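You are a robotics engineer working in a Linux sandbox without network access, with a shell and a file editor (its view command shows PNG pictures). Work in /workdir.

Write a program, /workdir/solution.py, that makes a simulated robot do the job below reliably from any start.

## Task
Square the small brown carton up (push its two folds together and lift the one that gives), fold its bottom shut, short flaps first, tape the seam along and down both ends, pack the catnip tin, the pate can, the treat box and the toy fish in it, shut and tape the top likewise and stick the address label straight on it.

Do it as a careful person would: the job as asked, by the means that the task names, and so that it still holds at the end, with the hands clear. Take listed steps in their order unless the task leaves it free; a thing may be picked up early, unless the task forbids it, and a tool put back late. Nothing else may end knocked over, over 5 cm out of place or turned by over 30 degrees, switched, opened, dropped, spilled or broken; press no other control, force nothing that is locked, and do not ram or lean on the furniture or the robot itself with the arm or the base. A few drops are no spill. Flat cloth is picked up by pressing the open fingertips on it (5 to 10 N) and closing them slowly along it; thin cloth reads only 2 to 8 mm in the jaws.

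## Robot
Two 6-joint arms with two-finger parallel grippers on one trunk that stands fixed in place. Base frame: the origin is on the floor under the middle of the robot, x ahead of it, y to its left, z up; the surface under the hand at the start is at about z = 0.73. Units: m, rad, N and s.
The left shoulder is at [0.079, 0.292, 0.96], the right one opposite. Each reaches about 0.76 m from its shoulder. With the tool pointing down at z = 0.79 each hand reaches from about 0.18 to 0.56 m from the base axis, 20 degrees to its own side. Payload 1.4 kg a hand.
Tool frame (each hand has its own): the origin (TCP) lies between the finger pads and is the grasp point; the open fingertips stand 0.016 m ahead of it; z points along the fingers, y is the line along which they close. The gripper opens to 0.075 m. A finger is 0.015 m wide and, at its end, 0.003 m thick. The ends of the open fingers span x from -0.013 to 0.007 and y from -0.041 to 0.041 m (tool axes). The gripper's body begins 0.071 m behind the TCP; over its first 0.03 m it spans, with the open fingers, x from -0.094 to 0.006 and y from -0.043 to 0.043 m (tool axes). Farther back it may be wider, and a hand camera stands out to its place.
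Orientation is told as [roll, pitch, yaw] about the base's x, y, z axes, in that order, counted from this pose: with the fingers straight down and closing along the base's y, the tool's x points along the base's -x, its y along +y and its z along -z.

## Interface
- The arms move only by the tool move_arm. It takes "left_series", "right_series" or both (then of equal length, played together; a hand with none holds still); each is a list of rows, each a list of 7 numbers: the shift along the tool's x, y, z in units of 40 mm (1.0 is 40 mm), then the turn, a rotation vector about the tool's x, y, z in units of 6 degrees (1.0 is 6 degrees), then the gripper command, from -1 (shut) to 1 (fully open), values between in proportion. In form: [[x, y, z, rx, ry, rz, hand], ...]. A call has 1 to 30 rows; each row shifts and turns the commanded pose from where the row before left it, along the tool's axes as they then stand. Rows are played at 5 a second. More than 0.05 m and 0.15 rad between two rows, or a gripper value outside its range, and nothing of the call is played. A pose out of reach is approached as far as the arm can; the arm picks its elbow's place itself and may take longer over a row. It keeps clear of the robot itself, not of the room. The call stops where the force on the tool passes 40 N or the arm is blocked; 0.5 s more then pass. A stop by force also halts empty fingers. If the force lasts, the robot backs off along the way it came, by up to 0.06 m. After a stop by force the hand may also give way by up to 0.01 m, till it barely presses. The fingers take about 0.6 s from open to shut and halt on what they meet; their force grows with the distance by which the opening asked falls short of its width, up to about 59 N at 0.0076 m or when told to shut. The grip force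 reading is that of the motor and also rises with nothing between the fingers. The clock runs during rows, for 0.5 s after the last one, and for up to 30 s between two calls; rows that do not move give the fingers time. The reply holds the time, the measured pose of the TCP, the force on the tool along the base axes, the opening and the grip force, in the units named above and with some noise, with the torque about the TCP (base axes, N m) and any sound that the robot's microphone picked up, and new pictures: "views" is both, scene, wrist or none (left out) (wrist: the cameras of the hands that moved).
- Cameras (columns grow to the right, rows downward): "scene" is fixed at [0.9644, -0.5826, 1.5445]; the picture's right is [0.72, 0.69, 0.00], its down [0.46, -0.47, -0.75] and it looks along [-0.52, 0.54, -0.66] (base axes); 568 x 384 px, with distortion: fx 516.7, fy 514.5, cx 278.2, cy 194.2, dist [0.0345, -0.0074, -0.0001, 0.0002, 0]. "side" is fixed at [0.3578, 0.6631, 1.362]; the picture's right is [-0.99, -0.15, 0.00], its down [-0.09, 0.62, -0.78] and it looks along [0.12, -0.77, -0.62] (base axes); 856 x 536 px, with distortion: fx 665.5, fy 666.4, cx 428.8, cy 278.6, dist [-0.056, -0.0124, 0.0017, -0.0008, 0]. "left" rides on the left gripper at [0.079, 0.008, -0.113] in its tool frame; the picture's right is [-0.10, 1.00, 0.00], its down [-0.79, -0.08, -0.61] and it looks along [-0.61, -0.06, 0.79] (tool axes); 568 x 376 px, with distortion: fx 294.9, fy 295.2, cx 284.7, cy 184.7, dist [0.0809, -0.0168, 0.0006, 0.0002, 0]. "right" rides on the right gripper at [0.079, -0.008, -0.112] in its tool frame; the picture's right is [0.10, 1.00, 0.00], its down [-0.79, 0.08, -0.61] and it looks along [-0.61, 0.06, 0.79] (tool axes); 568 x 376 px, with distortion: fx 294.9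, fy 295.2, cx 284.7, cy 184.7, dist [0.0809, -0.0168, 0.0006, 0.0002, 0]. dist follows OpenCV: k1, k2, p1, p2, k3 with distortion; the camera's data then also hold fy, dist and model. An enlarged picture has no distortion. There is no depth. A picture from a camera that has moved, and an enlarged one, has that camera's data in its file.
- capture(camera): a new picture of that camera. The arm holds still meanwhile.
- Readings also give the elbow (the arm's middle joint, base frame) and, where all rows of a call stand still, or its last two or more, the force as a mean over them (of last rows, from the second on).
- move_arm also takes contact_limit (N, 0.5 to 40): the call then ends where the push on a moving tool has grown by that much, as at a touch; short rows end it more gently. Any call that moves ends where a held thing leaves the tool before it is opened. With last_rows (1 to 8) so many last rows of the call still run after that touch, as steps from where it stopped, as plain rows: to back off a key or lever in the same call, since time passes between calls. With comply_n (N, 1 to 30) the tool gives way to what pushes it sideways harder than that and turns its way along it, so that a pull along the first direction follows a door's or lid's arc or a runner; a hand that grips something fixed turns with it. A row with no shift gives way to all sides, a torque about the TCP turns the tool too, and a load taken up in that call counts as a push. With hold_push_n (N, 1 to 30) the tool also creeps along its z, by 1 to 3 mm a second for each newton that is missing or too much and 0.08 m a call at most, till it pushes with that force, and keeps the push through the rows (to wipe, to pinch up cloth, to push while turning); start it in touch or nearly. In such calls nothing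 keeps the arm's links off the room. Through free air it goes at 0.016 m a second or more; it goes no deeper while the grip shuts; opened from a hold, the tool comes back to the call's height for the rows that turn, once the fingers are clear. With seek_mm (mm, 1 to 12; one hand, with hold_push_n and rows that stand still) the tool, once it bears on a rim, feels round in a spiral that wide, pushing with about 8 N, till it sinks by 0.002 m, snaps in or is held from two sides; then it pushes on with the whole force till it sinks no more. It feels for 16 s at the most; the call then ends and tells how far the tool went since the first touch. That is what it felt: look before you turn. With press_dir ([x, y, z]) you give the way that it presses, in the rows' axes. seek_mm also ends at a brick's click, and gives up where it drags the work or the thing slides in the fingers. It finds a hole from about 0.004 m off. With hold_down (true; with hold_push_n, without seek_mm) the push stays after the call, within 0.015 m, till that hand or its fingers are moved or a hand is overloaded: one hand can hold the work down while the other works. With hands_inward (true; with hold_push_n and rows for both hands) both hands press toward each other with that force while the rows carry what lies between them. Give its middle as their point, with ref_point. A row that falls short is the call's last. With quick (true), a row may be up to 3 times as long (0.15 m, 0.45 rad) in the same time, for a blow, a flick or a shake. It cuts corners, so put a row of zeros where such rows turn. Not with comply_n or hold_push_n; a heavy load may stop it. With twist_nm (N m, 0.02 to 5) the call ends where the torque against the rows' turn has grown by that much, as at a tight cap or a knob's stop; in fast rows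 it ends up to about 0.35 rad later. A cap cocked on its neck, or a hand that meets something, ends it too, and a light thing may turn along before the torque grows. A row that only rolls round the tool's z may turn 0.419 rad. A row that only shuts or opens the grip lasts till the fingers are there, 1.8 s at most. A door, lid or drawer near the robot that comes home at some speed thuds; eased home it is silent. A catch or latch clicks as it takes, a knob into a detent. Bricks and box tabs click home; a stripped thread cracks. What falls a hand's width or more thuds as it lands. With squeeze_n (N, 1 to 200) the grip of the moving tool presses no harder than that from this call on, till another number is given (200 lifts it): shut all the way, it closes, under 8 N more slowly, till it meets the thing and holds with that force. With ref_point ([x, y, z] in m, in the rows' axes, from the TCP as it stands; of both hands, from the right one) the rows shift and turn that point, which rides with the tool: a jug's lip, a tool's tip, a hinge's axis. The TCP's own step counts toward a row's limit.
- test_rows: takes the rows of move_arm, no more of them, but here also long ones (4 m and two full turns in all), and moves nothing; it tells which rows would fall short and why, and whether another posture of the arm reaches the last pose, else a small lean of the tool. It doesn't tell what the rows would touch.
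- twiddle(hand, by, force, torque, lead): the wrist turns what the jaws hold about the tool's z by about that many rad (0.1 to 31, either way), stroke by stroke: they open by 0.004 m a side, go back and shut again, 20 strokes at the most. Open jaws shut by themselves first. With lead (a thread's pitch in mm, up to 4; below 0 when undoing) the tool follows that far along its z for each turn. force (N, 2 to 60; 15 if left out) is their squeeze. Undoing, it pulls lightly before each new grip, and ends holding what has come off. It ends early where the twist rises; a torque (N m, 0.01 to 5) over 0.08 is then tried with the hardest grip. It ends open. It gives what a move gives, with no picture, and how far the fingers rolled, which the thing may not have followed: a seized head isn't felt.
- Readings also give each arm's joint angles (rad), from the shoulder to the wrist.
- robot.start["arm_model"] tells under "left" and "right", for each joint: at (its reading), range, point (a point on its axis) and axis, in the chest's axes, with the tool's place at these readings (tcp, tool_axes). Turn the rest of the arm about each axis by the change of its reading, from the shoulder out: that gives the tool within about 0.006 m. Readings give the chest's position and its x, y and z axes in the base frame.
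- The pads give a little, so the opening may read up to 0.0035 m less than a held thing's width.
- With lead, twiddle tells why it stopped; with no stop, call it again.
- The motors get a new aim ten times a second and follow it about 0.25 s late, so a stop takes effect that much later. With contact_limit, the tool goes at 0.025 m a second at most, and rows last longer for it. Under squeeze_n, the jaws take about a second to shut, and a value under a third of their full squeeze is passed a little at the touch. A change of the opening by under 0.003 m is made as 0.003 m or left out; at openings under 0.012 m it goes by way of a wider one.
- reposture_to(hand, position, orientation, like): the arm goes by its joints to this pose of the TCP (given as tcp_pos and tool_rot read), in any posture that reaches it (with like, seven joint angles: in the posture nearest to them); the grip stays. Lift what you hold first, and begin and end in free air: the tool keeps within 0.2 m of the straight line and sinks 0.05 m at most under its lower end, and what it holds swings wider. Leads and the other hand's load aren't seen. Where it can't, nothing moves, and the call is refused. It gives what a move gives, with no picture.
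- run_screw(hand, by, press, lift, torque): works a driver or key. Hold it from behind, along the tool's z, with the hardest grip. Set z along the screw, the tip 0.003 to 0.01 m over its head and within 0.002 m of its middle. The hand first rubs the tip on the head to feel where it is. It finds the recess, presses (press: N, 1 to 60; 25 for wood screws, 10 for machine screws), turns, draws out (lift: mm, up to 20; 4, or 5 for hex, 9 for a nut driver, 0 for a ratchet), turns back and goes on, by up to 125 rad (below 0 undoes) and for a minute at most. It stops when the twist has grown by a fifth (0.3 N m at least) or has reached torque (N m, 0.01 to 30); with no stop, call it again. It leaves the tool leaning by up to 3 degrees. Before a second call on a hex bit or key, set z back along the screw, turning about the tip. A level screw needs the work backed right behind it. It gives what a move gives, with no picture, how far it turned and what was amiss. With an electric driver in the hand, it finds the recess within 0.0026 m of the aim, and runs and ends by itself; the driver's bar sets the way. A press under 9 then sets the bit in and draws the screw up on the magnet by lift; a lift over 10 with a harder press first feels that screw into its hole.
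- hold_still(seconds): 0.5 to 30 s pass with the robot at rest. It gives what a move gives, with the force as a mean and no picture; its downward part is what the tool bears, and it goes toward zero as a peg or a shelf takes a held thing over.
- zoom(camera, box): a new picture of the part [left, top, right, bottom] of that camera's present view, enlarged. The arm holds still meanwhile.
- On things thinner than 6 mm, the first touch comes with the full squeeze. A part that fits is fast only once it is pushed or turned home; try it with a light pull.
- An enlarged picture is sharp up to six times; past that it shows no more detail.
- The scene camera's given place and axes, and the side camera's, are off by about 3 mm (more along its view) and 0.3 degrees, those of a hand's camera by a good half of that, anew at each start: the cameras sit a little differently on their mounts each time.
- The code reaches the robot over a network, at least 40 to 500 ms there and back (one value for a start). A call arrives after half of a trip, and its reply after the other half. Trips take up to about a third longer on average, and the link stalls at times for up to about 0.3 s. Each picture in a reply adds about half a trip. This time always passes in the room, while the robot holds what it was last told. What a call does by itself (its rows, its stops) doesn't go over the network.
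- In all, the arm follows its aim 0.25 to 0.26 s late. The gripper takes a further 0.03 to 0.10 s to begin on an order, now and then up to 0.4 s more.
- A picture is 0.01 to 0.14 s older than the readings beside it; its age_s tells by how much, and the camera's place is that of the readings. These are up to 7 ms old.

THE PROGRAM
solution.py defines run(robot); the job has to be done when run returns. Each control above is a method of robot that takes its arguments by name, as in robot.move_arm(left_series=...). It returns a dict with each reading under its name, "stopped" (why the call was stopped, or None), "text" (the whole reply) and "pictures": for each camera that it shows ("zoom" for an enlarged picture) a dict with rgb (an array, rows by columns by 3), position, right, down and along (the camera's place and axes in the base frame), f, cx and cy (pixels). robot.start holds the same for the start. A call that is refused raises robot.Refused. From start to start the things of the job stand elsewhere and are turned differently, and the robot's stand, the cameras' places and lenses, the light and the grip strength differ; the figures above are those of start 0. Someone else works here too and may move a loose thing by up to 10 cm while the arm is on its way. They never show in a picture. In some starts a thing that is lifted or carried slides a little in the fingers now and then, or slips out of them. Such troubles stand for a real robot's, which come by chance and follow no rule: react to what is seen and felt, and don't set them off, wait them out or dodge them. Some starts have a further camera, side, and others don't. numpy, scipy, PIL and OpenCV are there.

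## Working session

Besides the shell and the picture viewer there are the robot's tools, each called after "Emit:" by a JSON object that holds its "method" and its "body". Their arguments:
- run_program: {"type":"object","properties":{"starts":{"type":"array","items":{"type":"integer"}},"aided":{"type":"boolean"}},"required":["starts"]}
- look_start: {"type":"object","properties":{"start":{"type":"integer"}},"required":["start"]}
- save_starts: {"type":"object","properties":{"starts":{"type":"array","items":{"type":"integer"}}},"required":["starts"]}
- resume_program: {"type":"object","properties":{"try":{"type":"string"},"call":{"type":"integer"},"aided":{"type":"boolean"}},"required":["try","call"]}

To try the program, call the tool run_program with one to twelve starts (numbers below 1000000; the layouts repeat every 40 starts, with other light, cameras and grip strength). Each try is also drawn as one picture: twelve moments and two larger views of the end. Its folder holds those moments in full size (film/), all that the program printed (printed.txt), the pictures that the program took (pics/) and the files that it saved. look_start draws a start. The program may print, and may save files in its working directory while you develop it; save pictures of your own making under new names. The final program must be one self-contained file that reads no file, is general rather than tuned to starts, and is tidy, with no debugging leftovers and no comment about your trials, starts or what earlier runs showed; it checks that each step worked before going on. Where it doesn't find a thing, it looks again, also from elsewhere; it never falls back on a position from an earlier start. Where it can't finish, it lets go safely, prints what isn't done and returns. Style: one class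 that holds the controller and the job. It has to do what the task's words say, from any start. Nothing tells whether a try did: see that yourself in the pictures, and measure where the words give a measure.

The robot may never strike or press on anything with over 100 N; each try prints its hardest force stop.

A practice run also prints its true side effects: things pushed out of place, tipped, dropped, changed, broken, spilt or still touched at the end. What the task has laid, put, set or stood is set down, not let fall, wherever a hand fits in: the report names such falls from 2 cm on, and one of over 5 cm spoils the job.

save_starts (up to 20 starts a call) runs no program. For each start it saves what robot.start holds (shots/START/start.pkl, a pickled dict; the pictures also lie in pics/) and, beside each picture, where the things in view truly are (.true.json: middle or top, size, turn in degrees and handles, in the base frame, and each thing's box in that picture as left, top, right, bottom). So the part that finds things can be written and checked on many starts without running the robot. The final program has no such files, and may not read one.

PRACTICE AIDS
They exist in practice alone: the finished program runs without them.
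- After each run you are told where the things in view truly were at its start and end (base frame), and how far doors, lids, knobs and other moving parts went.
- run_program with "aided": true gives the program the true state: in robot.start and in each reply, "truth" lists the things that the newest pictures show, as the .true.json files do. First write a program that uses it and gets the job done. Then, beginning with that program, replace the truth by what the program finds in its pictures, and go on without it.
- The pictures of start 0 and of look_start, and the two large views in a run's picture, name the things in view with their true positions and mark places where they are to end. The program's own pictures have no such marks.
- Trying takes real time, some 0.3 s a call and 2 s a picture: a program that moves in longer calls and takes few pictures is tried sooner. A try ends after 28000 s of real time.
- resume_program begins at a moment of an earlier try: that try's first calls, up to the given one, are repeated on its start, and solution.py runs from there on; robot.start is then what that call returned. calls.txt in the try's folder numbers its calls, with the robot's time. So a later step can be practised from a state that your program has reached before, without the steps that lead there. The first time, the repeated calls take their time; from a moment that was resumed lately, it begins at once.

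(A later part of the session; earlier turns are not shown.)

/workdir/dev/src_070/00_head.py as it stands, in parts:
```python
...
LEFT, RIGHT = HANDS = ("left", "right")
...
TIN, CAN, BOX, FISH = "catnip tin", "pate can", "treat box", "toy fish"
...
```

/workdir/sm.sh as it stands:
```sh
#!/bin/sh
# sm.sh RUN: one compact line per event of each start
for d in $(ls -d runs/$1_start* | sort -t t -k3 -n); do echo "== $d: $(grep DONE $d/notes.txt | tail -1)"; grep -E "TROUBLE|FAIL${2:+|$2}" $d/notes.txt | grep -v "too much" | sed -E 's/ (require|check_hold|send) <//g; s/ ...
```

Emit:
{"method": "run_program", "body": {"starts": [68,119,101,106,151,44,57,49,135,51,65,81]}}

```text
start 68: the program ran to its end; ended at 1715 s after 732 calls; force stops 0; side effects: none; picture: runs/070_start68/film.png
truly, at the start (base frame, m): small brown carton middle [0.362, 0.166, 0.734], turned -77.0 degrees; catnip tin middle [0.385, -0.193, 0.75], turned -94.0 degrees; small brown carton inside top [0.318, 0.156, 0.81], turned -77.0 degrees; pate can middle [0.3, -0.277, 0.747], turned 163.0 degrees; treat box middle [0.51, -0.13, 0.748], turned 20.0 degrees; toy fish middle [0.484, -0.227, 0.743], turned -151.0 degrees; address label middle [0.62, -0.221, 0.807], turned -112.0 degrees; small brown carton left bottom flap middle [0.272, 0.176, 0.74], turned to 0.0 degrees (shut 90.0, open 0.0); small brown carton front bottom flap middle [0.275, 0.146, 0.734], turned to 0.0 degrees (shut 90.0, open 0.0); small brown carton back bottom flap middle [0.308, 0.0, 0.743], turned to 0.0 degrees (shut 90.0, open 0.0); small brown carton left wall middle [0.355, 0.195, 0.74], turned to 2.0 degrees (shut 90.0, open 0.0); small brown carton right bottom flap middle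 [0.319, -0.028, 0.736], turned to -0.0 degrees (shut 90.0, open 0.0); small brown carton back wall middle [0.395, 0.02, 0.743], turned to 178.0 degrees (shut 90.0, open 0.0); small brown carton right wall middle [0.402, -0.01, 0.736], turned to 2.0 degrees (shut 90.0, open 0.0); small brown carton left top flap middle [0.438, 0.214, 0.74], turned to 0.0 degrees (shut 90.0, open 0.0); small brown carton front top flap middle [0.448, 0.186, 0.734], turned to 0.0 degrees (shut 90.0, open 0.0)
truly, at the end (base frame, m): small brown carton middle [0.435, -0.016, 0.784], turned -156.0 degrees; catnip tin middle [0.434, 0.031, 0.756], turned -128.0 degrees; treat box middle [0.396, 0.089, 0.754], turned -68.0 degrees; address label middle [0.411, 0.023, 0.837], turned -66.0 degrees
truly, parts that move: small brown carton left bottom flap turns from 90 (shut) to 0 (open) degrees: 0 at the start, 0 to 157.4 on the way, 89.7 at the end; small brown carton front bottom flap turns from 90 (shut) to 0 (open) degrees: 0 at the start, -1.3 to 90.6 on the way, 90 at the end; small brown carton back bottom flap turns from 90 (shut) to 0 (open) degrees: 0 at the start, -16.8 to 90.7 on the way, 90 at the end; small brown carton left wall turns from 90 (shut) to 0 (open) degrees: 2 at the start, 2 to 135 on the way, 88.7 at the end; small brown carton right bottom flap turns from 90 (shut) to 0 (open) degrees: -0 at the start, -0 to 163.4 on the way, 89.7 at the end; small brown carton back wall turns from 90 (shut) to 0 (open) degrees: 178 at the start, 45 to 178 on the way, 91.3 at the end; small brown carton right wall turns from 90 (shut) to 0 (open) degrees: 2 at the start, 2 to 91.2 on the way, 88.7 at the end; small brown carton left top flap turns from 90 (shut) to 0 (open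) degrees: 0 at the start, -62 to 160.9 on the way, 97.3 at the end

start 119: the program ran to its end; ended at 1861 s after 808 calls; force stops 0; side effects: none; picture: runs/070_start119/film.png
truly, at the start (base frame, m): small brown carton middle [0.434, 0.252, 0.734], turned -101.0 degrees; catnip tin middle [0.627, 0.067, 0.75], turned -110.0 degrees; small brown carton inside top [0.391, 0.26, 0.81], turned -101.0 degrees; pate can middle [0.298, -0.127, 0.747], turned -114.0 degrees; treat box middle [0.299, -0.045, 0.748], turned -104.0 degrees; toy fish middle [0.45, -0.093, 0.743], turned 165.0 degrees; address label middle [0.561, -0.088, 0.807], turned -65.0 degrees; small brown carton left bottom flap middle [0.357, 0.297, 0.74], turned to 0.0 degrees (shut 90.0, open 0.0); small brown carton front bottom flap middle [0.347, 0.268, 0.734], turned to 0.0 degrees (shut 90.0, open 0.0); small brown carton back bottom flap middle [0.319, 0.121, 0.743], turned to 0.0 degrees (shut 90.0, open 0.0); small brown carton left wall middle [0.44, 0.281, 0.74], turned to 2.0 degrees (shut 90.0, open 0.0); small brown carton right bottom flap middle [0.317, 0.091, 0.736], turned to -0.0 degrees (shut 90.0, open 0.0); small brown carton back wall middle [0.406, 0.104, 0.743], turned to 178.0 degrees (shut 90.0, open 0.0); small brown carton right wall middle [0.401, 0.075, 0.736], turned to 2.0 degrees (shut 90.0, open 0.0); small brown carton left top flap middle [0.524, 0.265, 0.74], turned to 0.0 degrees (shut 90.0, open 0.0); small brown carton front top flap middle [0.522, 0.235, 0.734], turned to 0.0 degrees (shut 90.0, open 0.0)
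truly, at the end (base frame, m): small brown carton middle [0.444, -0.015, 0.784], turned -156.0 degrees; catnip tin middle [0.444, 0.036, 0.756], turned -102.0 degrees; pate can middle [0.397, 0.006, 0.754], turned 51.0 degrees; treat box middle [0.407, 0.095, 0.754], turned 115.0 degrees; address label middle [0.423, 0.027, 0.837], turned -63.0 degrees
truly, parts that move: small brown carton left bottom flap turns from 90 (shut) to 0 (open) degrees: 0 at the start, 0 to 157.9 on the way, 89.7 at the end; small brown carton front bottom flap turns from 90 (shut) to 0 (open) degrees: 0 at the start, -2.1 to 90.6 on the way, 90 at the end; small brown carton back bottom flap turns from 90 (shut) to 0 (open) degrees: 0 at the start, -17.6 to 90.6 on the way, 90 at the end; small brown carton left wall turns from 90 (shut) to 0 (open) degrees: 2 at the start, 2 to 135 on the way, 89.1 at the end; small brown carton right bottom flap turns from 90 (shut) to 0 (open) degrees: -0 at the start, -0 to 159.6 on the way, 89.7 at the end; small brown carton back wall turns from 90 (shut) to 0 (open) degrees: 178 at the start, 45 to 178 on the way, 90.9 at the end; small brown carton right wall turns from 90 (shut) to 0 (open) degrees: 2 at the start, 2 to 135 on the way, 89.1 at the end; small brown carton left top flap turns from 90 (shut) to 0 (open) degrees: 0 at the start, -62.2 to 159 on the way, 95.1 at the end

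start 101: the program ran to its end; ended at 1885 s after 801 calls; force stops 0; side effects: none; picture: runs/070_start101/film.png
truly, at the start (base frame, m): small brown carton middle [0.602, 0.115, 0.734], turned 159.0 degrees; catnip tin middle [0.395, -0.145, 0.75], turned -90.0 degrees; small brown carton inside top [0.618, 0.156, 0.81], turned 159.0 degrees; pate can middle [0.41, -0.026, 0.747], turned 109.0 degrees; treat box middle [0.536, -0.122, 0.748], turned -157.0 degrees; toy fish middle [0.497, -0.235, 0.743], turned -5.0 degrees; address label middle [0.64, -0.19, 0.807], turned -90.0 degrees; small brown carton right top flap middle [0.403, 0.1, 0.736], turned to -0.0 degrees (shut 90.0, open 0.0); small brown carton back top flap middle [0.43, 0.086, 0.743], turned to 0.0 degrees (shut 90.0, open 0.0); small brown carton right wall middle [0.434, 0.18, 0.736], turned to 2.0 degrees (shut 90.0, open 0.0); small brown carton back wall middle [0.462, 0.169, 0.743], turned to 178.0 degrees (shut 90.0, open 0.0); small brown carton right bottom flap middle [0.465, 0.259, 0.736], turned to -0.0 degrees (shut 90.0, open 0.0); small brown carton back bottom flap middle [0.494, 0.251, 0.743], turned to 0.0 degrees (shut 90.0, open 0.0); small brown carton front top flap middle [0.57, 0.032, 0.734], turned to 0.0 degrees (shut 90.0, open 0.0); small brown carton left top flap middle [0.599, 0.024, 0.74], turned to 0.0 degrees (shut 90.0, open 0.0); small brown carton left wall middle [0.63, 0.104, 0.74], turned to 2.0 degrees (shut 90.0, open 0.0)
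truly, at the end (base frame, m): small brown carton middle [0.446, -0.016, 0.784], turned -155.0 degrees; catnip tin middle [0.45, 0.035, 0.757], turned 155.0 degrees; small brown carton inside top [0.414, 0.054, 0.74], turned -155.0 degrees; pate can middle [0.403, 0.012, 0.753], turned -84.0 degrees; treat box middle [0.405, 0.089, 0.754], turned 117.0 degrees; toy fish middle [0.337, 0.056, 0.75], turned 26.0 degrees; address label middle [0.421, 0.028, 0.837], turned -64.0 degrees
truly, parts that move: small brown carton right top flap turns from 90 (shut) to 0 (open) degrees: -0 at the start, -61.1 to 159.3 on the way, 96.3 at the end; small brown carton back top flap turns from 90 (shut) to 0 (open) degrees: 0 at the start, -61.2 to 90.5 on the way, 90.4 at the end; small brown carton right wall turns from 90 (shut) to 0 (open) degrees: 2 at the start, 2 to 135 on the way, 87.4 at the end; small brown carton back wall turns from 90 (shut) to 0 (open) degrees: 178 at the start, 45 to 178 on the way, 92.6 at the end; small brown carton right bottom flap turns from 90 (shut) to 0 (open) degrees: -0 at the start, -0.1 to 162.4 on the way, 89.7 at the end; small brown carton back bottom flap turns from 90 (shut) to 0 (open) degrees: 0 at the start, -17.4 to 90.5 on the way, 90 at the end; small brown carton front top flap turns from 90 (shut) to 0 (open) degrees: 0 at the start, -60 to 90.5 on the way, 90.5 at the end; small brown carton left top flap turns from 90 (shut) to 0 (open) degrees: 0 at the start, -61.3 to 161.1 on the way, 97.3 at the end

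start 106: the program ran to its end; ended at 1558 s after 720 calls; force stops 0; side effects: none; picture: runs/070_start106/film.png
truly, at the start (base frame, m): small brown carton middle [0.328, 0.279, 0.734], turned -104.0 degrees; catnip tin middle [0.25, -0.118, 0.75], turned 22.0 degrees; small brown carton inside top [0.285, 0.29, 0.81], turned -104.0 degrees; pate can middle [0.337, -0.131, 0.747], turned -180.0 degrees; treat box middle [0.306, -0.028, 0.748], turned 82.0 degrees; toy fish middle [0.44, -0.181, 0.743], turned -172.0 degrees; address label middle [0.448, -0.07, 0.807], turned -99.0 degrees; small brown carton right wall middle [0.285, 0.104, 0.736], turned to 2.0 degrees (shut 90.0, open 0.0); small brown carton left wall middle [0.336, 0.308, 0.74], turned to 2.0 degrees (shut 90.0, open 0.0); small brown carton right top flap middle [0.367, 0.084, 0.736], turned to -0.0 degrees (shut 90.0, open 0.0); small brown carton back wall middle [0.292, 0.134, 0.743], turned to 178.0 degrees (shut 90.0, open 0.0); small brown carton left bottom flap middle [0.253, 0.329, 0.74], turned to 0.0 degrees (shut 90.0, open 0.0); small brown carton right bottom flap middle [0.202, 0.125, 0.736], turned to -0.0 degrees (shut 90.0, open 0.0); small brown carton left top flap middle [0.418, 0.288, 0.74], turned to 0.0 degrees (shut 90.0, open 0.0); small brown carton back top flap middle [0.378, 0.112, 0.743], turned to 0.0 degrees (shut 90.0, open 0.0); small brown carton front bottom flap middle [0.242, 0.301, 0.734], turned to 0.0 degrees (shut 90.0, open 0.0)
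truly, at the end (base frame, m): small brown carton middle [0.376, 0.241, 0.858], turned -152.0 degrees; catnip tin middle [0.357, -0.457, 0.748], turned 18.0 degrees; small brown carton inside top [0.412, 0.173, 0.903], turned -152.0 degrees; pate can middle [0.271, -0.458, 0.745], turned 180.0 degrees; treat box middle [0.357, -0.368, 0.746], turned 82.0 degrees; toy fish middle [0.361, -0.543, 0.741], turned -174.0 degrees; address label middle [0.448, -0.07, 0.807], turned -99.0 degrees; small brown carton front bottom flap middle [0.394, 0.207, 0.909], turned to 90.6 degrees (shut 90.0, open 0.0); small brown carton right bottom flap middle [0.351, 0.142, 0.9], turned to 97.1 degrees (shut 90.0, open 0.0); small brown carton back bottom flap middle [0.432, 0.14, 0.909], turned to 90.5 degrees (shut 90.0, open 0.0); small brown carton left bottom flap middle [0.474, 0.205, 0.902], turned to 94.6 degrees (shut 90.0, open 0.0); small brown carton right wall middle [0.318, 0.124, 0.858], turned to 90.9 degrees (shut 90.0, open 0.0); small brown carton left wall middle [0.507, 0.223, 0.858], turned to 90.9 degrees (shut 90.0, open 0.0)
truly, parts that move: small brown carton right wall turns from 90 (shut) to 0 (open) degrees: 2 at the start, 2 to 135 on the way, 90.9 at the end; small brown carton left wall turns from 90 (shut) to 0 (open) degrees: 2 at the start, 2 to 135 on the way, 90.9 at the end; small brown carton right top flap turns from 90 (shut) to 0 (open) degrees: -0 at the start, -0 to -0 on the way, 0 at the end; small brown carton back wall turns from 90 (shut) to 0 (open) degrees: 178 at the start, 45 to 178 on the way, 89.1 at the end; small brown carton left bottom flap turns from 90 (shut) to 0 (open) degrees: 0 at the start, -1.2 to 156.6 on the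 way, 94.6 at the end; small brown carton right bottom flap turns from 90 (shut) to 0 (open) degrees: -0 at the start, -0 to 160.7 on the way, 97.1 at the end; small brown carton left top flap turns from 90 (shut) to 0 (open) degrees: 0 at the start, -0.1 to 8.5 on the way, -0.1 at the end; small brown carton back top flap turns from 90 (shut) to 0 (open) degrees: 0 at the start, -5.7 to 5.8 on the way, -1.3 at the end

start 151: the program ran to its end; ended at 2115 s after 876 calls; force stops 0; side effects: kitten carton back top is still touched; kitten carton front top is still touched; craft tape gun is still touched; picture: runs/070_start151/film.png
truly, at the start (base frame, m): small brown carton middle [0.367, 0.299, 0.734], turned -87.0 degrees; catnip tin middle [0.222, 0.067, 0.75], turned -62.0 degrees; small brown carton inside top [0.322, 0.296, 0.81], turned -87.0 degrees; pate can middle [0.254, -0.126, 0.747], turned 167.0 degrees; treat box middle [0.324, -0.018, 0.748], turned 54.0 degrees; toy fish middle [0.358, -0.149, 0.743], turned 3.0 degrees; address label middle [0.483, -0.06, 0.807], turned -111.0 degrees; small brown carton right bottom flap middle [0.293, 0.114, 0.736], turned to -0.0 degrees (shut 90.0, open 0.0); small brown carton back bottom flap middle [0.287, 0.144, 0.743], turned to 0.0 degrees (shut 90.0, open 0.0); small brown carton right wall middle [0.378, 0.119, 0.736], turned to 2.0 degrees (shut 90.0, open 0.0); small brown carton back wall middle [0.376, 0.149, 0.743], turned to 178.0 degrees (shut 90.0, open 0.0); small brown carton left bottom flap middle [0.28, 0.324, 0.74], turned to 0.0 degrees (shut 90.0, open 0.0); small brown carton front bottom flap middle [0.278, 0.294, 0.734], turned to 0.0 degrees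 (shut 90.0, open 0.0); small brown carton left wall middle [0.365, 0.329, 0.74], turned to 2.0 degrees (shut 90.0, open 0.0); small brown carton back top flap middle [0.464, 0.155, 0.743], turned to 0.0 degrees (shut 90.0, open 0.0); label feeder middle [0.508, -0.069, 0.769], turned -111.0 degrees
truly, at the end (base frame, m): small brown carton middle [0.422, -0.014, 0.784], turned -151.0 degrees; catnip tin middle [0.419, 0.036, 0.756], turned -74.0 degrees; small brown carton inside top [0.385, 0.054, 0.74], turned -151.0 degrees; pate can middle [0.37, 0.004, 0.754], turned -23.0 degrees; treat box middle [0.372, 0.088, 0.754], turned -59.0 degrees; toy fish middle [0.307, 0.05, 0.75], turned 30.0 degrees; address label middle [0.483, -0.06, 0.807], turned -111.0 degrees; small brown carton left top flap middle [0.444, 0.084, 0.827], turned to 96.7 degrees (shut 90.0, open 0.0); small brown carton front top flap middle [0.404, 0.02, 0.836], turned to 88.3 degrees (shut 90.0, open 0.0); red tape gun middle [0.172, 0.038, 1.062], turned -155.0 degrees; small brown carton left wall middle [0.476, 0.104, 0.784], turned to 87.4 degrees (shut 90.0, open 0.0); small brown carton back top flap middle [0.361, 0.084, 0.835], turned to 90.4 degrees (shut 90.0, open 0.0); small brown carton left bottom flap middle [0.443, 0.084, 0.737], turned to 89.7 degrees (shut 90.0, open 0.0); small brown carton back wall middle [0.343, 0.118, 0.784], turned to 92.6 degrees (shut 90.0, open 0.0); small brown carton front bottom flap middle [0.404, 0.02, 0.734], turned to 90.0 degrees (shut 90.0, open 0.0); small brown carton right top flap middle [0.322, 0.02, 0.829], turned to 93.9 degrees (shut 90.0, open 0.0)
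truly, parts that move: small brown carton right bottom flap turns from 90 (shut) to 0 (open) degrees: -0 at the start, -0 to 161.5 on the way, 89.7 at the end; small brown carton back bottom flap turns from 90 (shut) to 0 (open) degrees: 0 at the start, -27.7 to 90.5 on the way, 90 at the end; small brown carton right wall turns from 90 (shut) to 0 (open) degrees: 2 at the start, 2 to 135 on the way, 87.4 at the end; small brown carton back wall turns from 90 (shut) to 0 (open) degrees: 178 at the start, 45 to 178 on the way, 92.6 at the end; small brown carton left bottom flap turns from 90 (shut) to 0 (open) degrees: 0 at the start, 0 to 159.6 on the way, 89.7 at the end; small brown carton front bottom flap turns from 90 (shut) to 0 (open) degrees: 0 at the start, -0.3 to 90.5 on the way, 90 at the end; small brown carton left wall turns from 90 (shut) to 0 (open) degrees: 2 at the start, 2 to 135 on the way, 87.4 at the end; small brown carton back top flap turns from 90 (shut) to 0 (open) degrees: 0 at the start, -62 to 90.4 on the way, 90.4 at the end

start 44: the program ran to its end; ended at 1097 s after 490 calls; force stops 0; side effects: none; picture: runs/070_start44/film.png
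truly, at the start (base frame, m): small brown carton middle [0.353, 0.236, 0.734], turned -74.0 degrees; catnip tin middle [0.214, 0.108, 0.75], turned -174.0 degrees; small brown carton inside top [0.31, 0.223, 0.81], turned -74.0 degrees; pate can middle [0.276, -0.156, 0.747], turned -6.0 degrees; treat box middle [0.433, -0.081, 0.748], turned 174.0 degrees; toy fish middle [0.375, -0.194, 0.743], turned 116.0 degrees; address label middle [0.532, -0.157, 0.807], turned -107.0 degrees; small brown carton left wall middle [0.345, 0.265, 0.74], turned to 2.0 degrees (shut 90.0, open 0.0); small brown carton left bottom flap middle [0.263, 0.241, 0.74], turned to 0.0 degrees (shut 90.0, open 0.0); small brown carton front bottom flap middle [0.268, 0.211, 0.734], turned to 0.0 degrees (shut 90.0, open 0.0); small brown carton left top flap middle [0.426, 0.288, 0.74], turned to 0.0 degrees (shut 90.0, open 0.0); small brown carton front top flap middle [0.438, 0.261, 0.734], turned to 0.0 degrees (shut 90.0, open 0.0); small brown carton back wall middle [0.395, 0.092, 0.743], turned to 178.0 degrees (shut 90.0, open 0.0); small brown carton back bottom flap middle [0.31, 0.067, 0.743], turned to 0.0 degrees (shut 90.0, open 0.0); small brown carton back top flap middle [0.481, 0.117, 0.743], turned to 0.0 degrees (shut 90.0, open 0.0); red tape gun middle [0.356, 0.438, 0.761], turned -2.0 degrees
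truly, at the end (base frame, m): small brown carton middle [0.373, 0.098, 0.858], turned -153.0 degrees; catnip tin middle [0.355, -0.545, 0.748], turned -174.0 degrees; small brown carton inside top [0.408, 0.03, 0.903], turned -153.0 degrees; pate can middle [0.353, -0.454, 0.745], turned -6.0 degrees; treat box middle [0.356, -0.364, 0.746], turned 88.0 degrees; toy fish middle [0.264, -0.453, 0.741], turned 88.0 degrees; address label middle [0.532, -0.157, 0.807], turned -107.0 degrees; small brown carton front bottom flap middle [0.387, 0.071, 0.932], turned to 53.3 degrees (shut 90.0, open 0.0); small brown carton back bottom flap middle [0.423, -0.015, 0.933], turned to 51.3 degrees (shut 90.0, open 0.0); small brown carton left bottom flap middle [0.466, 0.061, 0.901], turned to 96.6 degrees (shut 90.0, open 0.0); small brown carton right bottom flap middle [0.344, -0.004, 0.902], turned to 94.9 degrees (shut 90.0, open 0.0)
truly, parts that move: small brown carton left wall turns from 90 (shut) to 0 (open) degrees: 2 at the start, 2 to 135 on the way, 87.4 at the end; small brown carton left bottom flap turns from 90 (shut) to 0 (open) degrees: 0 at the start, 0 to 160.7 on the way, 96.6 at the end; small brown carton front bottom flap turns from 90 (shut) to 0 (open) degrees: 0 at the start, -1.8 to 90.6 on the way, 53.3 at the end; small brown carton left top flap turns from 90 (shut) to 0 (open) degrees: 0 at the start, 0 to 0.5 on the way, 0.4 at the end; small brown carton front top flap turns from 90 (shut) to 0 (open) degrees: 0 at the start, -9.4 to 1.9 on the way, 0.1 at the end; small brown carton back wall turns from 90 (shut) to 0 (open) degrees: 178 at the start, 45 to 178 on the way, 92.6 at the end; small brown carton back bottom flap turns from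 90 (shut) to 0 (open) degrees: 0 at the start, -16.8 to 90.4 on the way, 51.3 at the end; small brown carton back top flap turns from 90 (shut) to 0 (open) degrees: 0 at the start, 0 to 5.9 on the way, 3.2 at the end

start 57: the program ran to its end; ended at 1724 s after 772 calls; force stops 0; side effects: none; picture: runs/070_start57/film.png
truly, at the start (base frame, m): small brown carton middle [0.372, 0.07, 0.734], turned -88.0 degrees; catnip tin middle [0.333, -0.26, 0.75], turned -99.0 degrees; small brown carton inside top [0.328, 0.068, 0.81], turned -88.0 degrees; pate can middle [0.324, -0.353, 0.747], turned -142.0 degrees; treat box middle [0.562, -0.168, 0.748], turned 37.0 degrees; toy fish middle [0.427, -0.259, 0.743], turned 65.0 degrees; address label middle [0.57, -0.303, 0.807], turned -109.0 degrees; small brown carton left bottom flap middle [0.287, 0.097, 0.74], turned to 0.0 degrees (shut 90.0, open 0.0); small brown carton left wall middle [0.372, 0.1, 0.74], turned to 2.0 degrees (shut 90.0, open 0.0); small brown carton front bottom flap middle [0.284, 0.067, 0.734], turned to 0.0 degrees (shut 90.0, open 0.0); small brown carton right wall middle [0.377, -0.111, 0.736], turned to 2.0 degrees (shut 90.0, open 0.0); small brown carton right bottom flap middle [0.292, -0.113, 0.736], turned to -0.0 degrees (shut 90.0, open 0.0); small brown carton back wall middle [0.376, -0.08, 0.743], turned to 178.0 degrees (shut 90.0, open 0.0); small brown carton back bottom flap middle [0.288, -0.083, 0.743], turned to 0.0 degrees (shut 90.0, open 0.0); small brown carton left top flap middle [0.456, 0.102, 0.74], turned to 0.0 degrees (shut 90.0, open 0.0); small brown carton front top flap middle [0.461, 0.072, 0.734], turned to 0.0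 degrees (shut 90.0, open 0.0)
truly, at the end (base frame, m): small brown carton middle [0.45, -0.013, 0.784], turned -148.0 degrees; catnip tin middle [0.444, 0.033, 0.756], turned -106.0 degrees; pate can middle [0.396, 0.007, 0.767], turned 7.0 degrees; treat box middle [0.424, -0.48, 0.746], turned -68.0 degrees; toy fish middle [0.342, 0.05, 0.75], turned -147.0 degrees; address label middle [0.422, 0.025, 0.837], turned -57.0 degrees
truly, parts that move: small brown carton left bottom flap turns from 90 (shut) to 0 (open) degrees: 0 at the start, 0 to 159.7 on the way, 89.7 at the end; small brown carton left wall turns from 90 (shut) to 0 (open) degrees: 2 at the start, 2 to 133.6 on the way, 87.4 at the end; small brown carton front bottom flap turns from 90 (shut) to 0 (open) degrees: 0 at the start, -6.1 to 90.5 on the way, 90 at the end; small brown carton right wall turns from 90 (shut) to 0 (open) degrees: 2 at the start, 2 to 89.4 on the way, 87.4 at the end; small brown carton right bottom flap turns from 90 (shut) to 0 (open) degrees: -0 at the start, -0 to 162.5 on the way, 89.7 at the end; small brown carton back wall turns from 90 (shut) to 0 (open) degrees: 178 at the start, 46.4 to 178 on the way, 92.6 at the end; small brown carton back bottom flap turns from 90 (shut) to 0 (open) degrees: 0 at the start, -13.1 to 90.5 on the way, 90 at the end; small brown carton left top flap turns from 90 (shut) to 0 (open) degrees: 0 at the start, -61.8 to 161.6 on the way, 97.4 at the end

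start 49: the program ran to its end; ended at 1675 s after 751 calls; force stops 0; side effects: none; picture: runs/070_start49/film.png
truly, at the start (base frame, m): small brown carton middle [0.386, 0.184, 0.734], turned -88.0 degrees; catnip tin middle [0.315, -0.132, 0.75], turned 44.0 degrees; small brown carton inside top [0.341, 0.183, 0.81], turned -88.0 degrees; pate can middle [0.376, -0.234, 0.747], turned 81.0 degrees; treat box middle [0.411, -0.149, 0.748], turned -55.0 degrees; toy fish middle [0.575, -0.089, 0.743], turned -155.0 degrees; address label middle [0.559, -0.229, 0.807], turned -118.0 degrees; small brown carton left wall middle [0.385, 0.214, 0.74], turned to 2.0 degrees (shut 90.0, open 0.0); small brown carton left bottom flap middle [0.3, 0.211, 0.74], turned to 0.0 degrees (shut 90.0, open 0.0); small brown carton front bottom flap middle [0.297, 0.181, 0.734], turned to 0.0 degrees (shut 90.0, open 0.0); small brown carton left top flap middle [0.47, 0.218, 0.74], turned to 0.0 degrees (shut 90.0, open 0.0); small brown carton front top flap middle [0.475, 0.188, 0.734], turned to 0.0 degrees (shut 90.0, open 0.0); small brown carton back wall middle [0.392, 0.035, 0.743], turned to 178.0 degrees (shut 90.0, open 0.0); small brown carton back bottom flap middle [0.303, 0.031, 0.743], turned to 0.0 degrees (shut 90.0, open 0.0); small brown carton back top flap middle [0.48, 0.038, 0.743], turned to 0.0 degrees (shut 90.0, open 0.0); small brown carton right top flap middle [0.478, 0.008, 0.736], turned to -0.0 degrees (shut 90.0, open 0.0)
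truly, at the end (base frame, m): small brown carton middle [0.443, -0.013, 0.784], turned -156.0 degrees; catnip tin middle [0.443, 0.036, 0.756], turned 28.0 degrees; pate can middle [0.397, 0.013, 0.754], turned -134.0 degrees; treat box middle [0.405, 0.092, 0.754], turned -66.0 degrees; toy fish middle [0.339, 0.058, 0.75], turned -156.0 degrees; address label middle [0.418, 0.027, 0.837], turned -65.0 degrees
truly, parts that move: small brown carton left wall turns from 90 (shut) to 0 (open) degrees: 2 at the start, 2 to 135 on the way, 88.3 at the end; small brown carton left bottom flap turns from 90 (shut) to 0 (open) degrees: 0 at the start, 0 to 161.4 on the way, 89.7 at the end; small brown carton front bottom flap turns from 90 (shut) to 0 (open) degrees: 0 at the start, -2.9 to 90.6 on the way, 90 at the end; small brown carton left top flap turns from 90 (shut) to 0 (open) degrees: 0 at the start, -61.8 to 161.5 on the way, 97.6 at the end; small brown carton front top flap turns from 90 (shut) to 0 (open) degrees: 0 at the start, -60 to 90.6 on the way, 90.5 at the end; small brown carton back wall turns from 90 (shut) to 0 (open) degrees: 178 at the start, 45 to 178 on the way, 91.7 at the end; small brown carton back bottom flap turns from 90 (shut) to 0 (open) degrees: 0 at the start, -14.3 to 90.7 on the way, 90 at the end; small brown carton back top flap turns from 90 (shut) to 0 (open) degrees: 0 at the start, -60.7 to 90.5 on the way, 90.4 at the end

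start 135: the program ran to its end; ended at 2010 s after 858 calls; force stops 0; side effects: none; picture: runs/070_start135/film.png
truly, at the start (base frame, m): small brown carton middle [0.438, 0.264, 0.734], turned 172.0 degrees; catnip tin middle [0.25, -0.158, 0.75], turned 12.0 degrees; small brown carton inside top [0.444, 0.309, 0.81], turned 172.0 degrees; pate can middle [0.434, 0.088, 0.747], turned 86.0 degrees; treat box middle [0.351, -0.162, 0.748], turned 148.0 degrees; toy fish middle [0.236, -0.017, 0.743], turned -99.0 degrees; address label middle [0.49, -0.09, 0.807], turned -90.0 degrees; small brown carton back wall middle [0.289, 0.285, 0.743], turned to 178.0 degrees (shut 90.0, open 0.0); small brown carton back top flap middle [0.277, 0.197, 0.743], turned to 0.0 degrees (shut 90.0, open 0.0); small brown carton right top flap middle [0.248, 0.205, 0.736], turned to -0.0 degrees (shut 90.0, open 0.0); small brown carton back bottom flap middle [0.302, 0.373, 0.743], turned to 0.0 degrees (shut 90.0, open 0.0); small brown carton front top flap middle [0.426, 0.176, 0.734], turned to 0.0 degrees (shut 90.0, open 0.0); small brown carton left wall middle [0.468, 0.26, 0.74], turned to 2.0 degrees (shut 90.0, open 0.0); small brown carton left top flap middle [0.456, 0.176, 0.74], turned to 0.0 degrees (shut 90.0, open 0.0); small brown carton front bottom flap middle [0.45, 0.352, 0.734], turned to 0.0 degrees (shut 90.0, open 0.0); small brown carton left bottom flap middle [0.479, 0.345, 0.74], turned to 0.0 degrees (shut 90.0, open 0.0)
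truly, at the end (base frame, m): small brown carton middle [0.451, 0.01, 0.784], turned -147.0 degrees; small brown carton inside top [0.409, 0.074, 0.74], turned -147.0 degrees; pate can middle [0.404, 0.032, 0.753], turned -98.0 degrees; treat box middle [0.398, 0.112, 0.754], turned 121.0 degrees; address label middle [0.419, 0.047, 0.837], turned -57.0 degrees
truly, parts that move: small brown carton back wall turns from 90 (shut) to 0 (open) degrees: 178 at the start, 45 to 178 on the way, 92.6 at the end; small brown carton back top flap turns from 90 (shut) to 0 (open) degrees: 0 at the start, -61.7 to 90.4 on the way, 90.3 at the end; small brown carton right top flap turns from 90 (shut) to 0 (open) degrees: -0 at the start, -61.5 to 156.2 on the way, 94.3 at the end; small brown carton back bottom flap turns from 90 (shut) to 0 (open) degrees: 0 at the start, -25.2 to 90.5 on the way, 90 at the end; small brown carton front top flap turns from 90 (shut) to 0 (open) degrees: 0 at the start, -60.5 to 90.5 on the way, 90.4 at the end; small brown carton left wall turns from 90 (shut) to 0 (open) degrees: 2 at the start, 2 to 135 on the way, 87.4 at the end; small brown carton left top flap turns from 90 (shut) to 0 (open) degrees: 0 at the start, -61.5 to 159.3 on the way, 96 at the end; small brown carton front bottom flap turns from 90 (shut) to 0 (open) degrees: 0 at the start, -5.3 to 90.5 on the way, 90 at the end

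start 51: the program ran to its end; ended at 1833 s after 815 calls; force stops 0; side effects: none; picture: runs/070_start51/film.png
truly, at the start (base frame, m): small brown carton middle [0.406, 0.284, 0.734], turned -96.0 degrees; catnip tin middle [0.258, -0.005, 0.75], turned -66.0 degrees; small brown carton inside top [0.361, 0.289, 0.81], turned -96.0 degrees; pate can middle [0.335, -0.116, 0.747], turned 37.0 degrees; treat box middle [0.36, -0.029, 0.748], turned 93.0 degrees; toy fish middle [0.573, -0.02, 0.743], turned -96.0 degrees; address label middle [0.476, -0.157, 0.807], turned -102.0 degrees; small brown carton back bottom flap middle [0.301, 0.144, 0.743], turned to 0.0 degrees (shut 90.0, open 0.0); small brown carton front bottom flap middle [0.317, 0.293, 0.734], turned to 0.0 degrees (shut 90.0, open 0.0); small brown carton left bottom flap middle [0.324, 0.323, 0.74], turned to 0.0 degrees (shut 90.0, open 0.0); small brown carton back wall middle [0.389, 0.135, 0.743], turned to 178.0 degrees (shut 90.0, open 0.0); small brown carton left wall middle [0.409, 0.314, 0.74], turned to 2.0 degrees (shut 90.0, open 0.0); small brown carton back top flap middle [0.478, 0.125, 0.743], turned to 0.0 degrees (shut 90.0, open 0.0); small brown carton left top flap middle [0.493, 0.304, 0.74], turned to 0.0 degrees (shut 90.0, open 0.0); small brown carton front top flap middle [0.494, 0.274, 0.734], turned to 0.0 degrees (shut 90.0, open 0.0); label feeder middle [0.502, -0.163, 0.769], turned -102.0 degrees
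truly, at the end (base frame, m): small brown carton middle [0.447, -0.015, 0.784], turned -155.0 degrees; small brown carton inside top [0.415, 0.055, 0.74], turned -155.0 degrees; treat box middle [0.412, 0.094, 0.754], turned 116.0 degrees; address label middle [0.418, 0.024, 0.837], turned -65.0 degrees
truly, parts that move: small brown carton back bottom flap turns from 90 (shut) to 0 (open) degrees: 0 at the start, -17.5 to 90.5 on the way, 90 at the end; small brown carton front bottom flap turns from 90 (shut) to 0 (open) degrees: 0 at the start, -1.6 to 90.5 on the way, 90 at the end; small brown carton left bottom flap turns from 90 (shut) to 0 (open) degrees: 0 at the start, 0 to 162 on the way, 89.7 at the end; small brown carton back wall turns from 90 (shut) to 0 (open) degrees: 178 at the start, 45 to 178 on the way, 92.4 at the end; small brown carton left wall turns from 90 (shut) to 0 (open) degrees: 2 at the start, 2 to 135 on the way, 87.6 at the end; small brown carton back top flap turns from 90 (shut) to 0 (open) degrees: 0 at the start, -61.1 to 90.4 on the way, 90.3 at the end; small brown carton left top flap turns from 90 (shut) to 0 (open) degrees: 0 at the start, -62 to 161.1 on the way, 97.2 at the end; small brown carton front top flap turns from 90 (shut) to 0 (open) degrees: 0 at the start, -60.6 to 90.5 on the way, 90.4 at the end

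start 65: the program ran to its end; ended at 1865 s after 777 calls; force stops 0; side effects: none; picture: runs/070_start65/film.png
truly, at the start (base frame, m): small brown carton middle [0.461, 0.224, 0.734], turned -107.0 degrees; catnip tin middle [0.287, -0.068, 0.75], turned -157.0 degrees; small brown carton inside top [0.418, 0.236, 0.81], turned -107.0 degrees; pate can middle [0.273, -0.222, 0.747], turned -114.0 degrees; treat box middle [0.38, -0.064, 0.748], turned 37.0 degrees; toy fish middle [0.362, -0.202, 0.743], turned 63.0 degrees; address label middle [0.484, -0.166, 0.807], turned -84.0 degrees; small brown carton front bottom flap middle [0.376, 0.249, 0.734], turned to 0.0 degrees (shut 90.0, open 0.0); small brown carton left bottom flap middle [0.388, 0.277, 0.74], turned to 0.0 degrees (shut 90.0, open 0.0); small brown carton right bottom flap middle [0.328, 0.075, 0.736], turned to -0.0 degrees (shut 90.0, open 0.0); small brown carton right wall middle [0.409, 0.051, 0.736], turned to 2.0 degrees (shut 90.0, open 0.0); label feeder middle [0.509, -0.164, 0.769], turned -84.0 degrees; small brown carton back bottom flap middle [0.333, 0.105, 0.743], turned to 0.0 degrees (shut 90.0, open 0.0); small brown carton back wall middle [0.418, 0.08, 0.743], turned to 178.0 degrees (shut 90.0, open 0.0); small brown carton left wall middle [0.469, 0.252, 0.74], turned to 2.0 degrees (shut 90.0, open 0.0); small brown carton right top flap middle [0.491, 0.027, 0.736], turned to -0.0 degrees (shut 90.0, open 0.0)
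truly, at the end (base frame, m): small brown carton middle [0.448, -0.01, 0.784], turned -155.0 degrees; catnip tin middle [0.451, 0.039, 0.757], turned 168.0 degrees; pate can middle [0.404, 0.015, 0.754], turned 53.0 degrees; treat box middle [0.41, 0.095, 0.754], turned -62.0 degrees; toy fish middle [0.341, 0.064, 0.75], turned 27.0 degrees; address label middle [0.423, 0.028, 0.837], turned -65.0 degrees
truly, parts that move: small brown carton front bottom flap turns from 90 (shut) to 0 (open) degrees: 0 at the start, -1.5 to 90.5 on the way, 90 at the end; small brown carton left bottom flap turns from 90 (shut) to 0 (open) degrees: 0 at the start, 0 to 160 on the way, 89.7 at the end; small brown carton right bottom flap turns from 90 (shut) to 0 (open) degrees: -0 at the start, -0 to 162 on the way, 89.7 at the end; small brown carton right wall turns from 90 (shut) to 0 (open) degrees: 2 at the start, 2 to 135 on the way, 87.4 at the end; small brown carton back bottom flap turns from 90 (shut) to 0 (open) degrees: 0 at the start, -17.2 to 90.5 on the way, 90 at the end; small brown carton back wall turns from 90 (shut) to 0 (open) degrees: 178 at the start, 45 to 178 on the way, 92.6 at the end; small brown carton left wall turns from 90 (shut) to 0 (open) degrees: 2 at the start, 2 to 110.5 on the way, 87.4 at the end; small brown carton right top flap turns from 90 (shut) to 0 (open) degrees: -0 at the start, -61.1 to 159.5 on the way, 96.5 at the end

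start 81: the program ran to its end; ended at 1040 s after 426 calls; force stops 0; side effects: none; picture: runs/070_start81/film.png
truly, at the start (base frame, m): small brown carton middle [0.414, 0.192, 0.734], turned -65.0 degrees; catnip tin middle [0.577, -0.064, 0.75], turned 78.0 degrees; small brown carton inside top [0.373, 0.174, 0.81], turned -65.0 degrees; pate can middle [0.325, -0.091, 0.747], turned -22.0 degrees; treat box middle [0.442, -0.146, 0.748], turned 96.0 degrees; toy fish middle [0.295, -0.219, 0.743], turned -39.0 degrees; address label middle [0.565, -0.2, 0.807], turned -79.0 degrees; small brown carton left bottom flap middle [0.324, 0.184, 0.74], turned to 0.0 degrees (shut 90.0, open 0.0); small brown carton front bottom flap middle [0.333, 0.155, 0.734], turned to 0.0 degrees (shut 90.0, open 0.0); small brown carton left wall middle [0.401, 0.22, 0.74], turned to 2.0 degrees (shut 90.0, open 0.0); small brown carton back bottom flap middle [0.396, 0.019, 0.743], turned to 0.0 degrees (shut 90.0, open 0.0); small brown carton back wall middle [0.476, 0.056, 0.743], turned to 178.0 degrees (shut 90.0, open 0.0); small brown carton right bottom flap middle [0.412, -0.007, 0.736], turned to -0.0 degrees (shut 90.0, open 0.0); small brown carton left top flap middle [0.478, 0.255, 0.74], turned to 0.0 degrees (shut 90.0, open 0.0); small brown carton front top flap middle [0.495, 0.23, 0.734], turned to 0.0 degrees (shut 90.0, open 0.0); small brown carton right wall middle [0.489, 0.029, 0.736], turned to 2.0 degrees (shut 90.0, open 0.0)
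truly, at the end (base frame, m): small brown carton middle [0.432, -0.029, 0.858], turned 23.0 degrees; catnip tin middle [0.343, -0.544, 0.748], turned 75.0 degrees; small brown carton inside top [0.402, 0.042, 0.903], turned 23.0 degrees; pate can middle [0.343, -0.454, 0.745], turned -27.0 degrees; treat box middle [0.431, -0.453, 0.746], turned -178.0 degrees; toy fish middle [0.323, -0.302, 0.742], turned -40.0 degrees; address label middle [0.565, -0.2, 0.807], turned -79.0 degrees; small brown carton back bottom flap middle [0.385, 0.091, 0.938], turned to 40.3 degrees (shut 90.0, open 0.0); small brown carton front bottom flap middle [0.426, -0.016, 0.944], turned to 22.5 degrees (shut 90.0, open 0.0); small brown carton right bottom flap middle [0.467, 0.069, 0.901], turned to 96.5 degrees (shut 90.0, open 0.0); small brown carton left bottom flap middle [0.34, 0.015, 0.901], turned to 96.2 degrees (shut 90.0, open 0.0); small brown carton back wall middle [0.375, 0.114, 0.858], turned to 91.2 degrees (shut 90.0, open 0.0)
truly, parts that move: small brown carton left bottom flap turns from 90 (shut) to 0 (open) degrees: 0 at the start, 0 to 160.3 on the way, 96.2 at the end; small brown carton front bottom flap turns from 90 (shut) to 0 (open) degrees: 0 at the start, -2.5 to 90 on the way, 22.5 at the end; small brown carton left wall turns from 90 (shut) to 0 (open) degrees: 2 at the start, 2 to 135 on the way, 88.8 at the end; small brown carton back bottom flap turns from 90 (shut) to 0 (open) degrees: 0 at the start, -14.3 to 90.7 on the way, 40.3 at the end; small brown carton back wall turns from 90 (shut) to 0 (open) degrees: 178 at the start, 45 to 178 on the way, 91.2 at the end; small brown carton right bottom flap turns from 90 (shut) to 0 (open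) degrees: -0 at the start, -0 to 159.9 on the way, 96.5 at the end; small brown carton left top flap turns from 90 (shut) to 0 (open) degrees: 0 at the start, 0 to 0 on the way, -0 at the end; small brown carton front top flap turns from 90 (shut) to 0 (open) degrees: 0 at the start, -5.2 to 2.7 on the way, 1.1 at the end
```

```bash
cd /workdir
sh sm.sh 070 '' 170
```

```text
== runs/070_start44: [288 616s] DONE fold_long_flaps real 1099 cpu 102
308 one long flap lies on the other shut_long_flaps < tape_seam
344 one long flap lies on the other shut_long_flaps < tape_seam
360 the tape gun is not where it was pick_up < take_gun < tape_seam
383 one long flap lies on the other shut_long_flaps < tape_seam
414 one long flap lies on the other shut_long_flaps < tape_seam
432 the flap is not between the fingers pinch < shift_carton < g < carry
475 one long flap lies on the other shut_long_flaps < tape_seam
487 FAIL achieve < tape_end RuntimeError: one long flap lies on the other
== runs/070_start49: [749 1674s] DONE stick_label real 2842 cpu 198
== runs/070_start51: [813 1833s] DONE stick_label real 3107 cpu 219
541 the pate can is not in the hand travel < reach < stow
== runs/070_start57: [770 1724s] DONE stick_label real 2948 cpu 204
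441 the treat box is not in the hand travel < reach < stow
630 the tape gun is not where it was pick_up < take_gun < tape_seam
== runs/070_start65: [775 1864s] DONE stick_label real 3110 cpu 199
== runs/070_start68: [730 1714s] DONE stick_label real 2900 cpu 195
== runs/070_start81: [275 628s] DONE fold_long_flaps real 1067 cpu 103
47 the toy fish is not where it was pick_up < set_aside
337 the carton is not where it was tape_seam
381 the long flaps do not close shut_long_flaps < tape_seam
386 the tape gun is not in the hand travel < reach < put_down < back_off
417 the tape gun is out of reach carry
418 the tape gun is out of reach carry
419 the tape gun is out of reach carry
420 the tape gun is out of reach carry
421 the tape gun is out of reach carry
422 the tape gun is out of reach carry
== runs/070_start101: [799 1884s] DONE stick_label real 3057 cpu 195
53 the catnip tin is not in the hand travel < reach < put_down < set_aside
== runs/070_start106: [311 756s] DONE fold_long_flaps real 1283 cpu 118
348 the tape has torn roll < tape_seam
717 FAIL achieve < tape_end RuntimeError: the tape has torn
== runs/070_start119: [806 1860s] DONE stick_label real 3118 cpu 204
474 the hand does not get into the carton stow
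== runs/070_start135: [856 2010s] DONE stick_label real 3386 cpu 286
98 the pate can is not in the hand move < pick_up < set_aside
121 the pate can is not in the hand travel < reach < put_down < set_aside
== runs/070_start151: [778 1881s] DONE fold_long_flaps real 3161 cpu 279
85 the treat box is not in the hand travel < reach < put_down < set_aside
347 one long flap lies on the other shut_long_flaps < tape_seam
353 a move did not finish: out of reach travel < reach < put_down < back_off
376 the tape gun is nowhere to be seen find < attempt < find < see < attempt < see < pick_up < take_gun < tape_seam
398 a move did not finish: out of reach travel < reach < tape_seam
800 one long flap lies on the other shut_long_flaps < tape_seam
838 one long flap lies on the other shut_long_flaps < tape_seam
872 one long flap lies on the other shut_long_flaps < tape_seam
```

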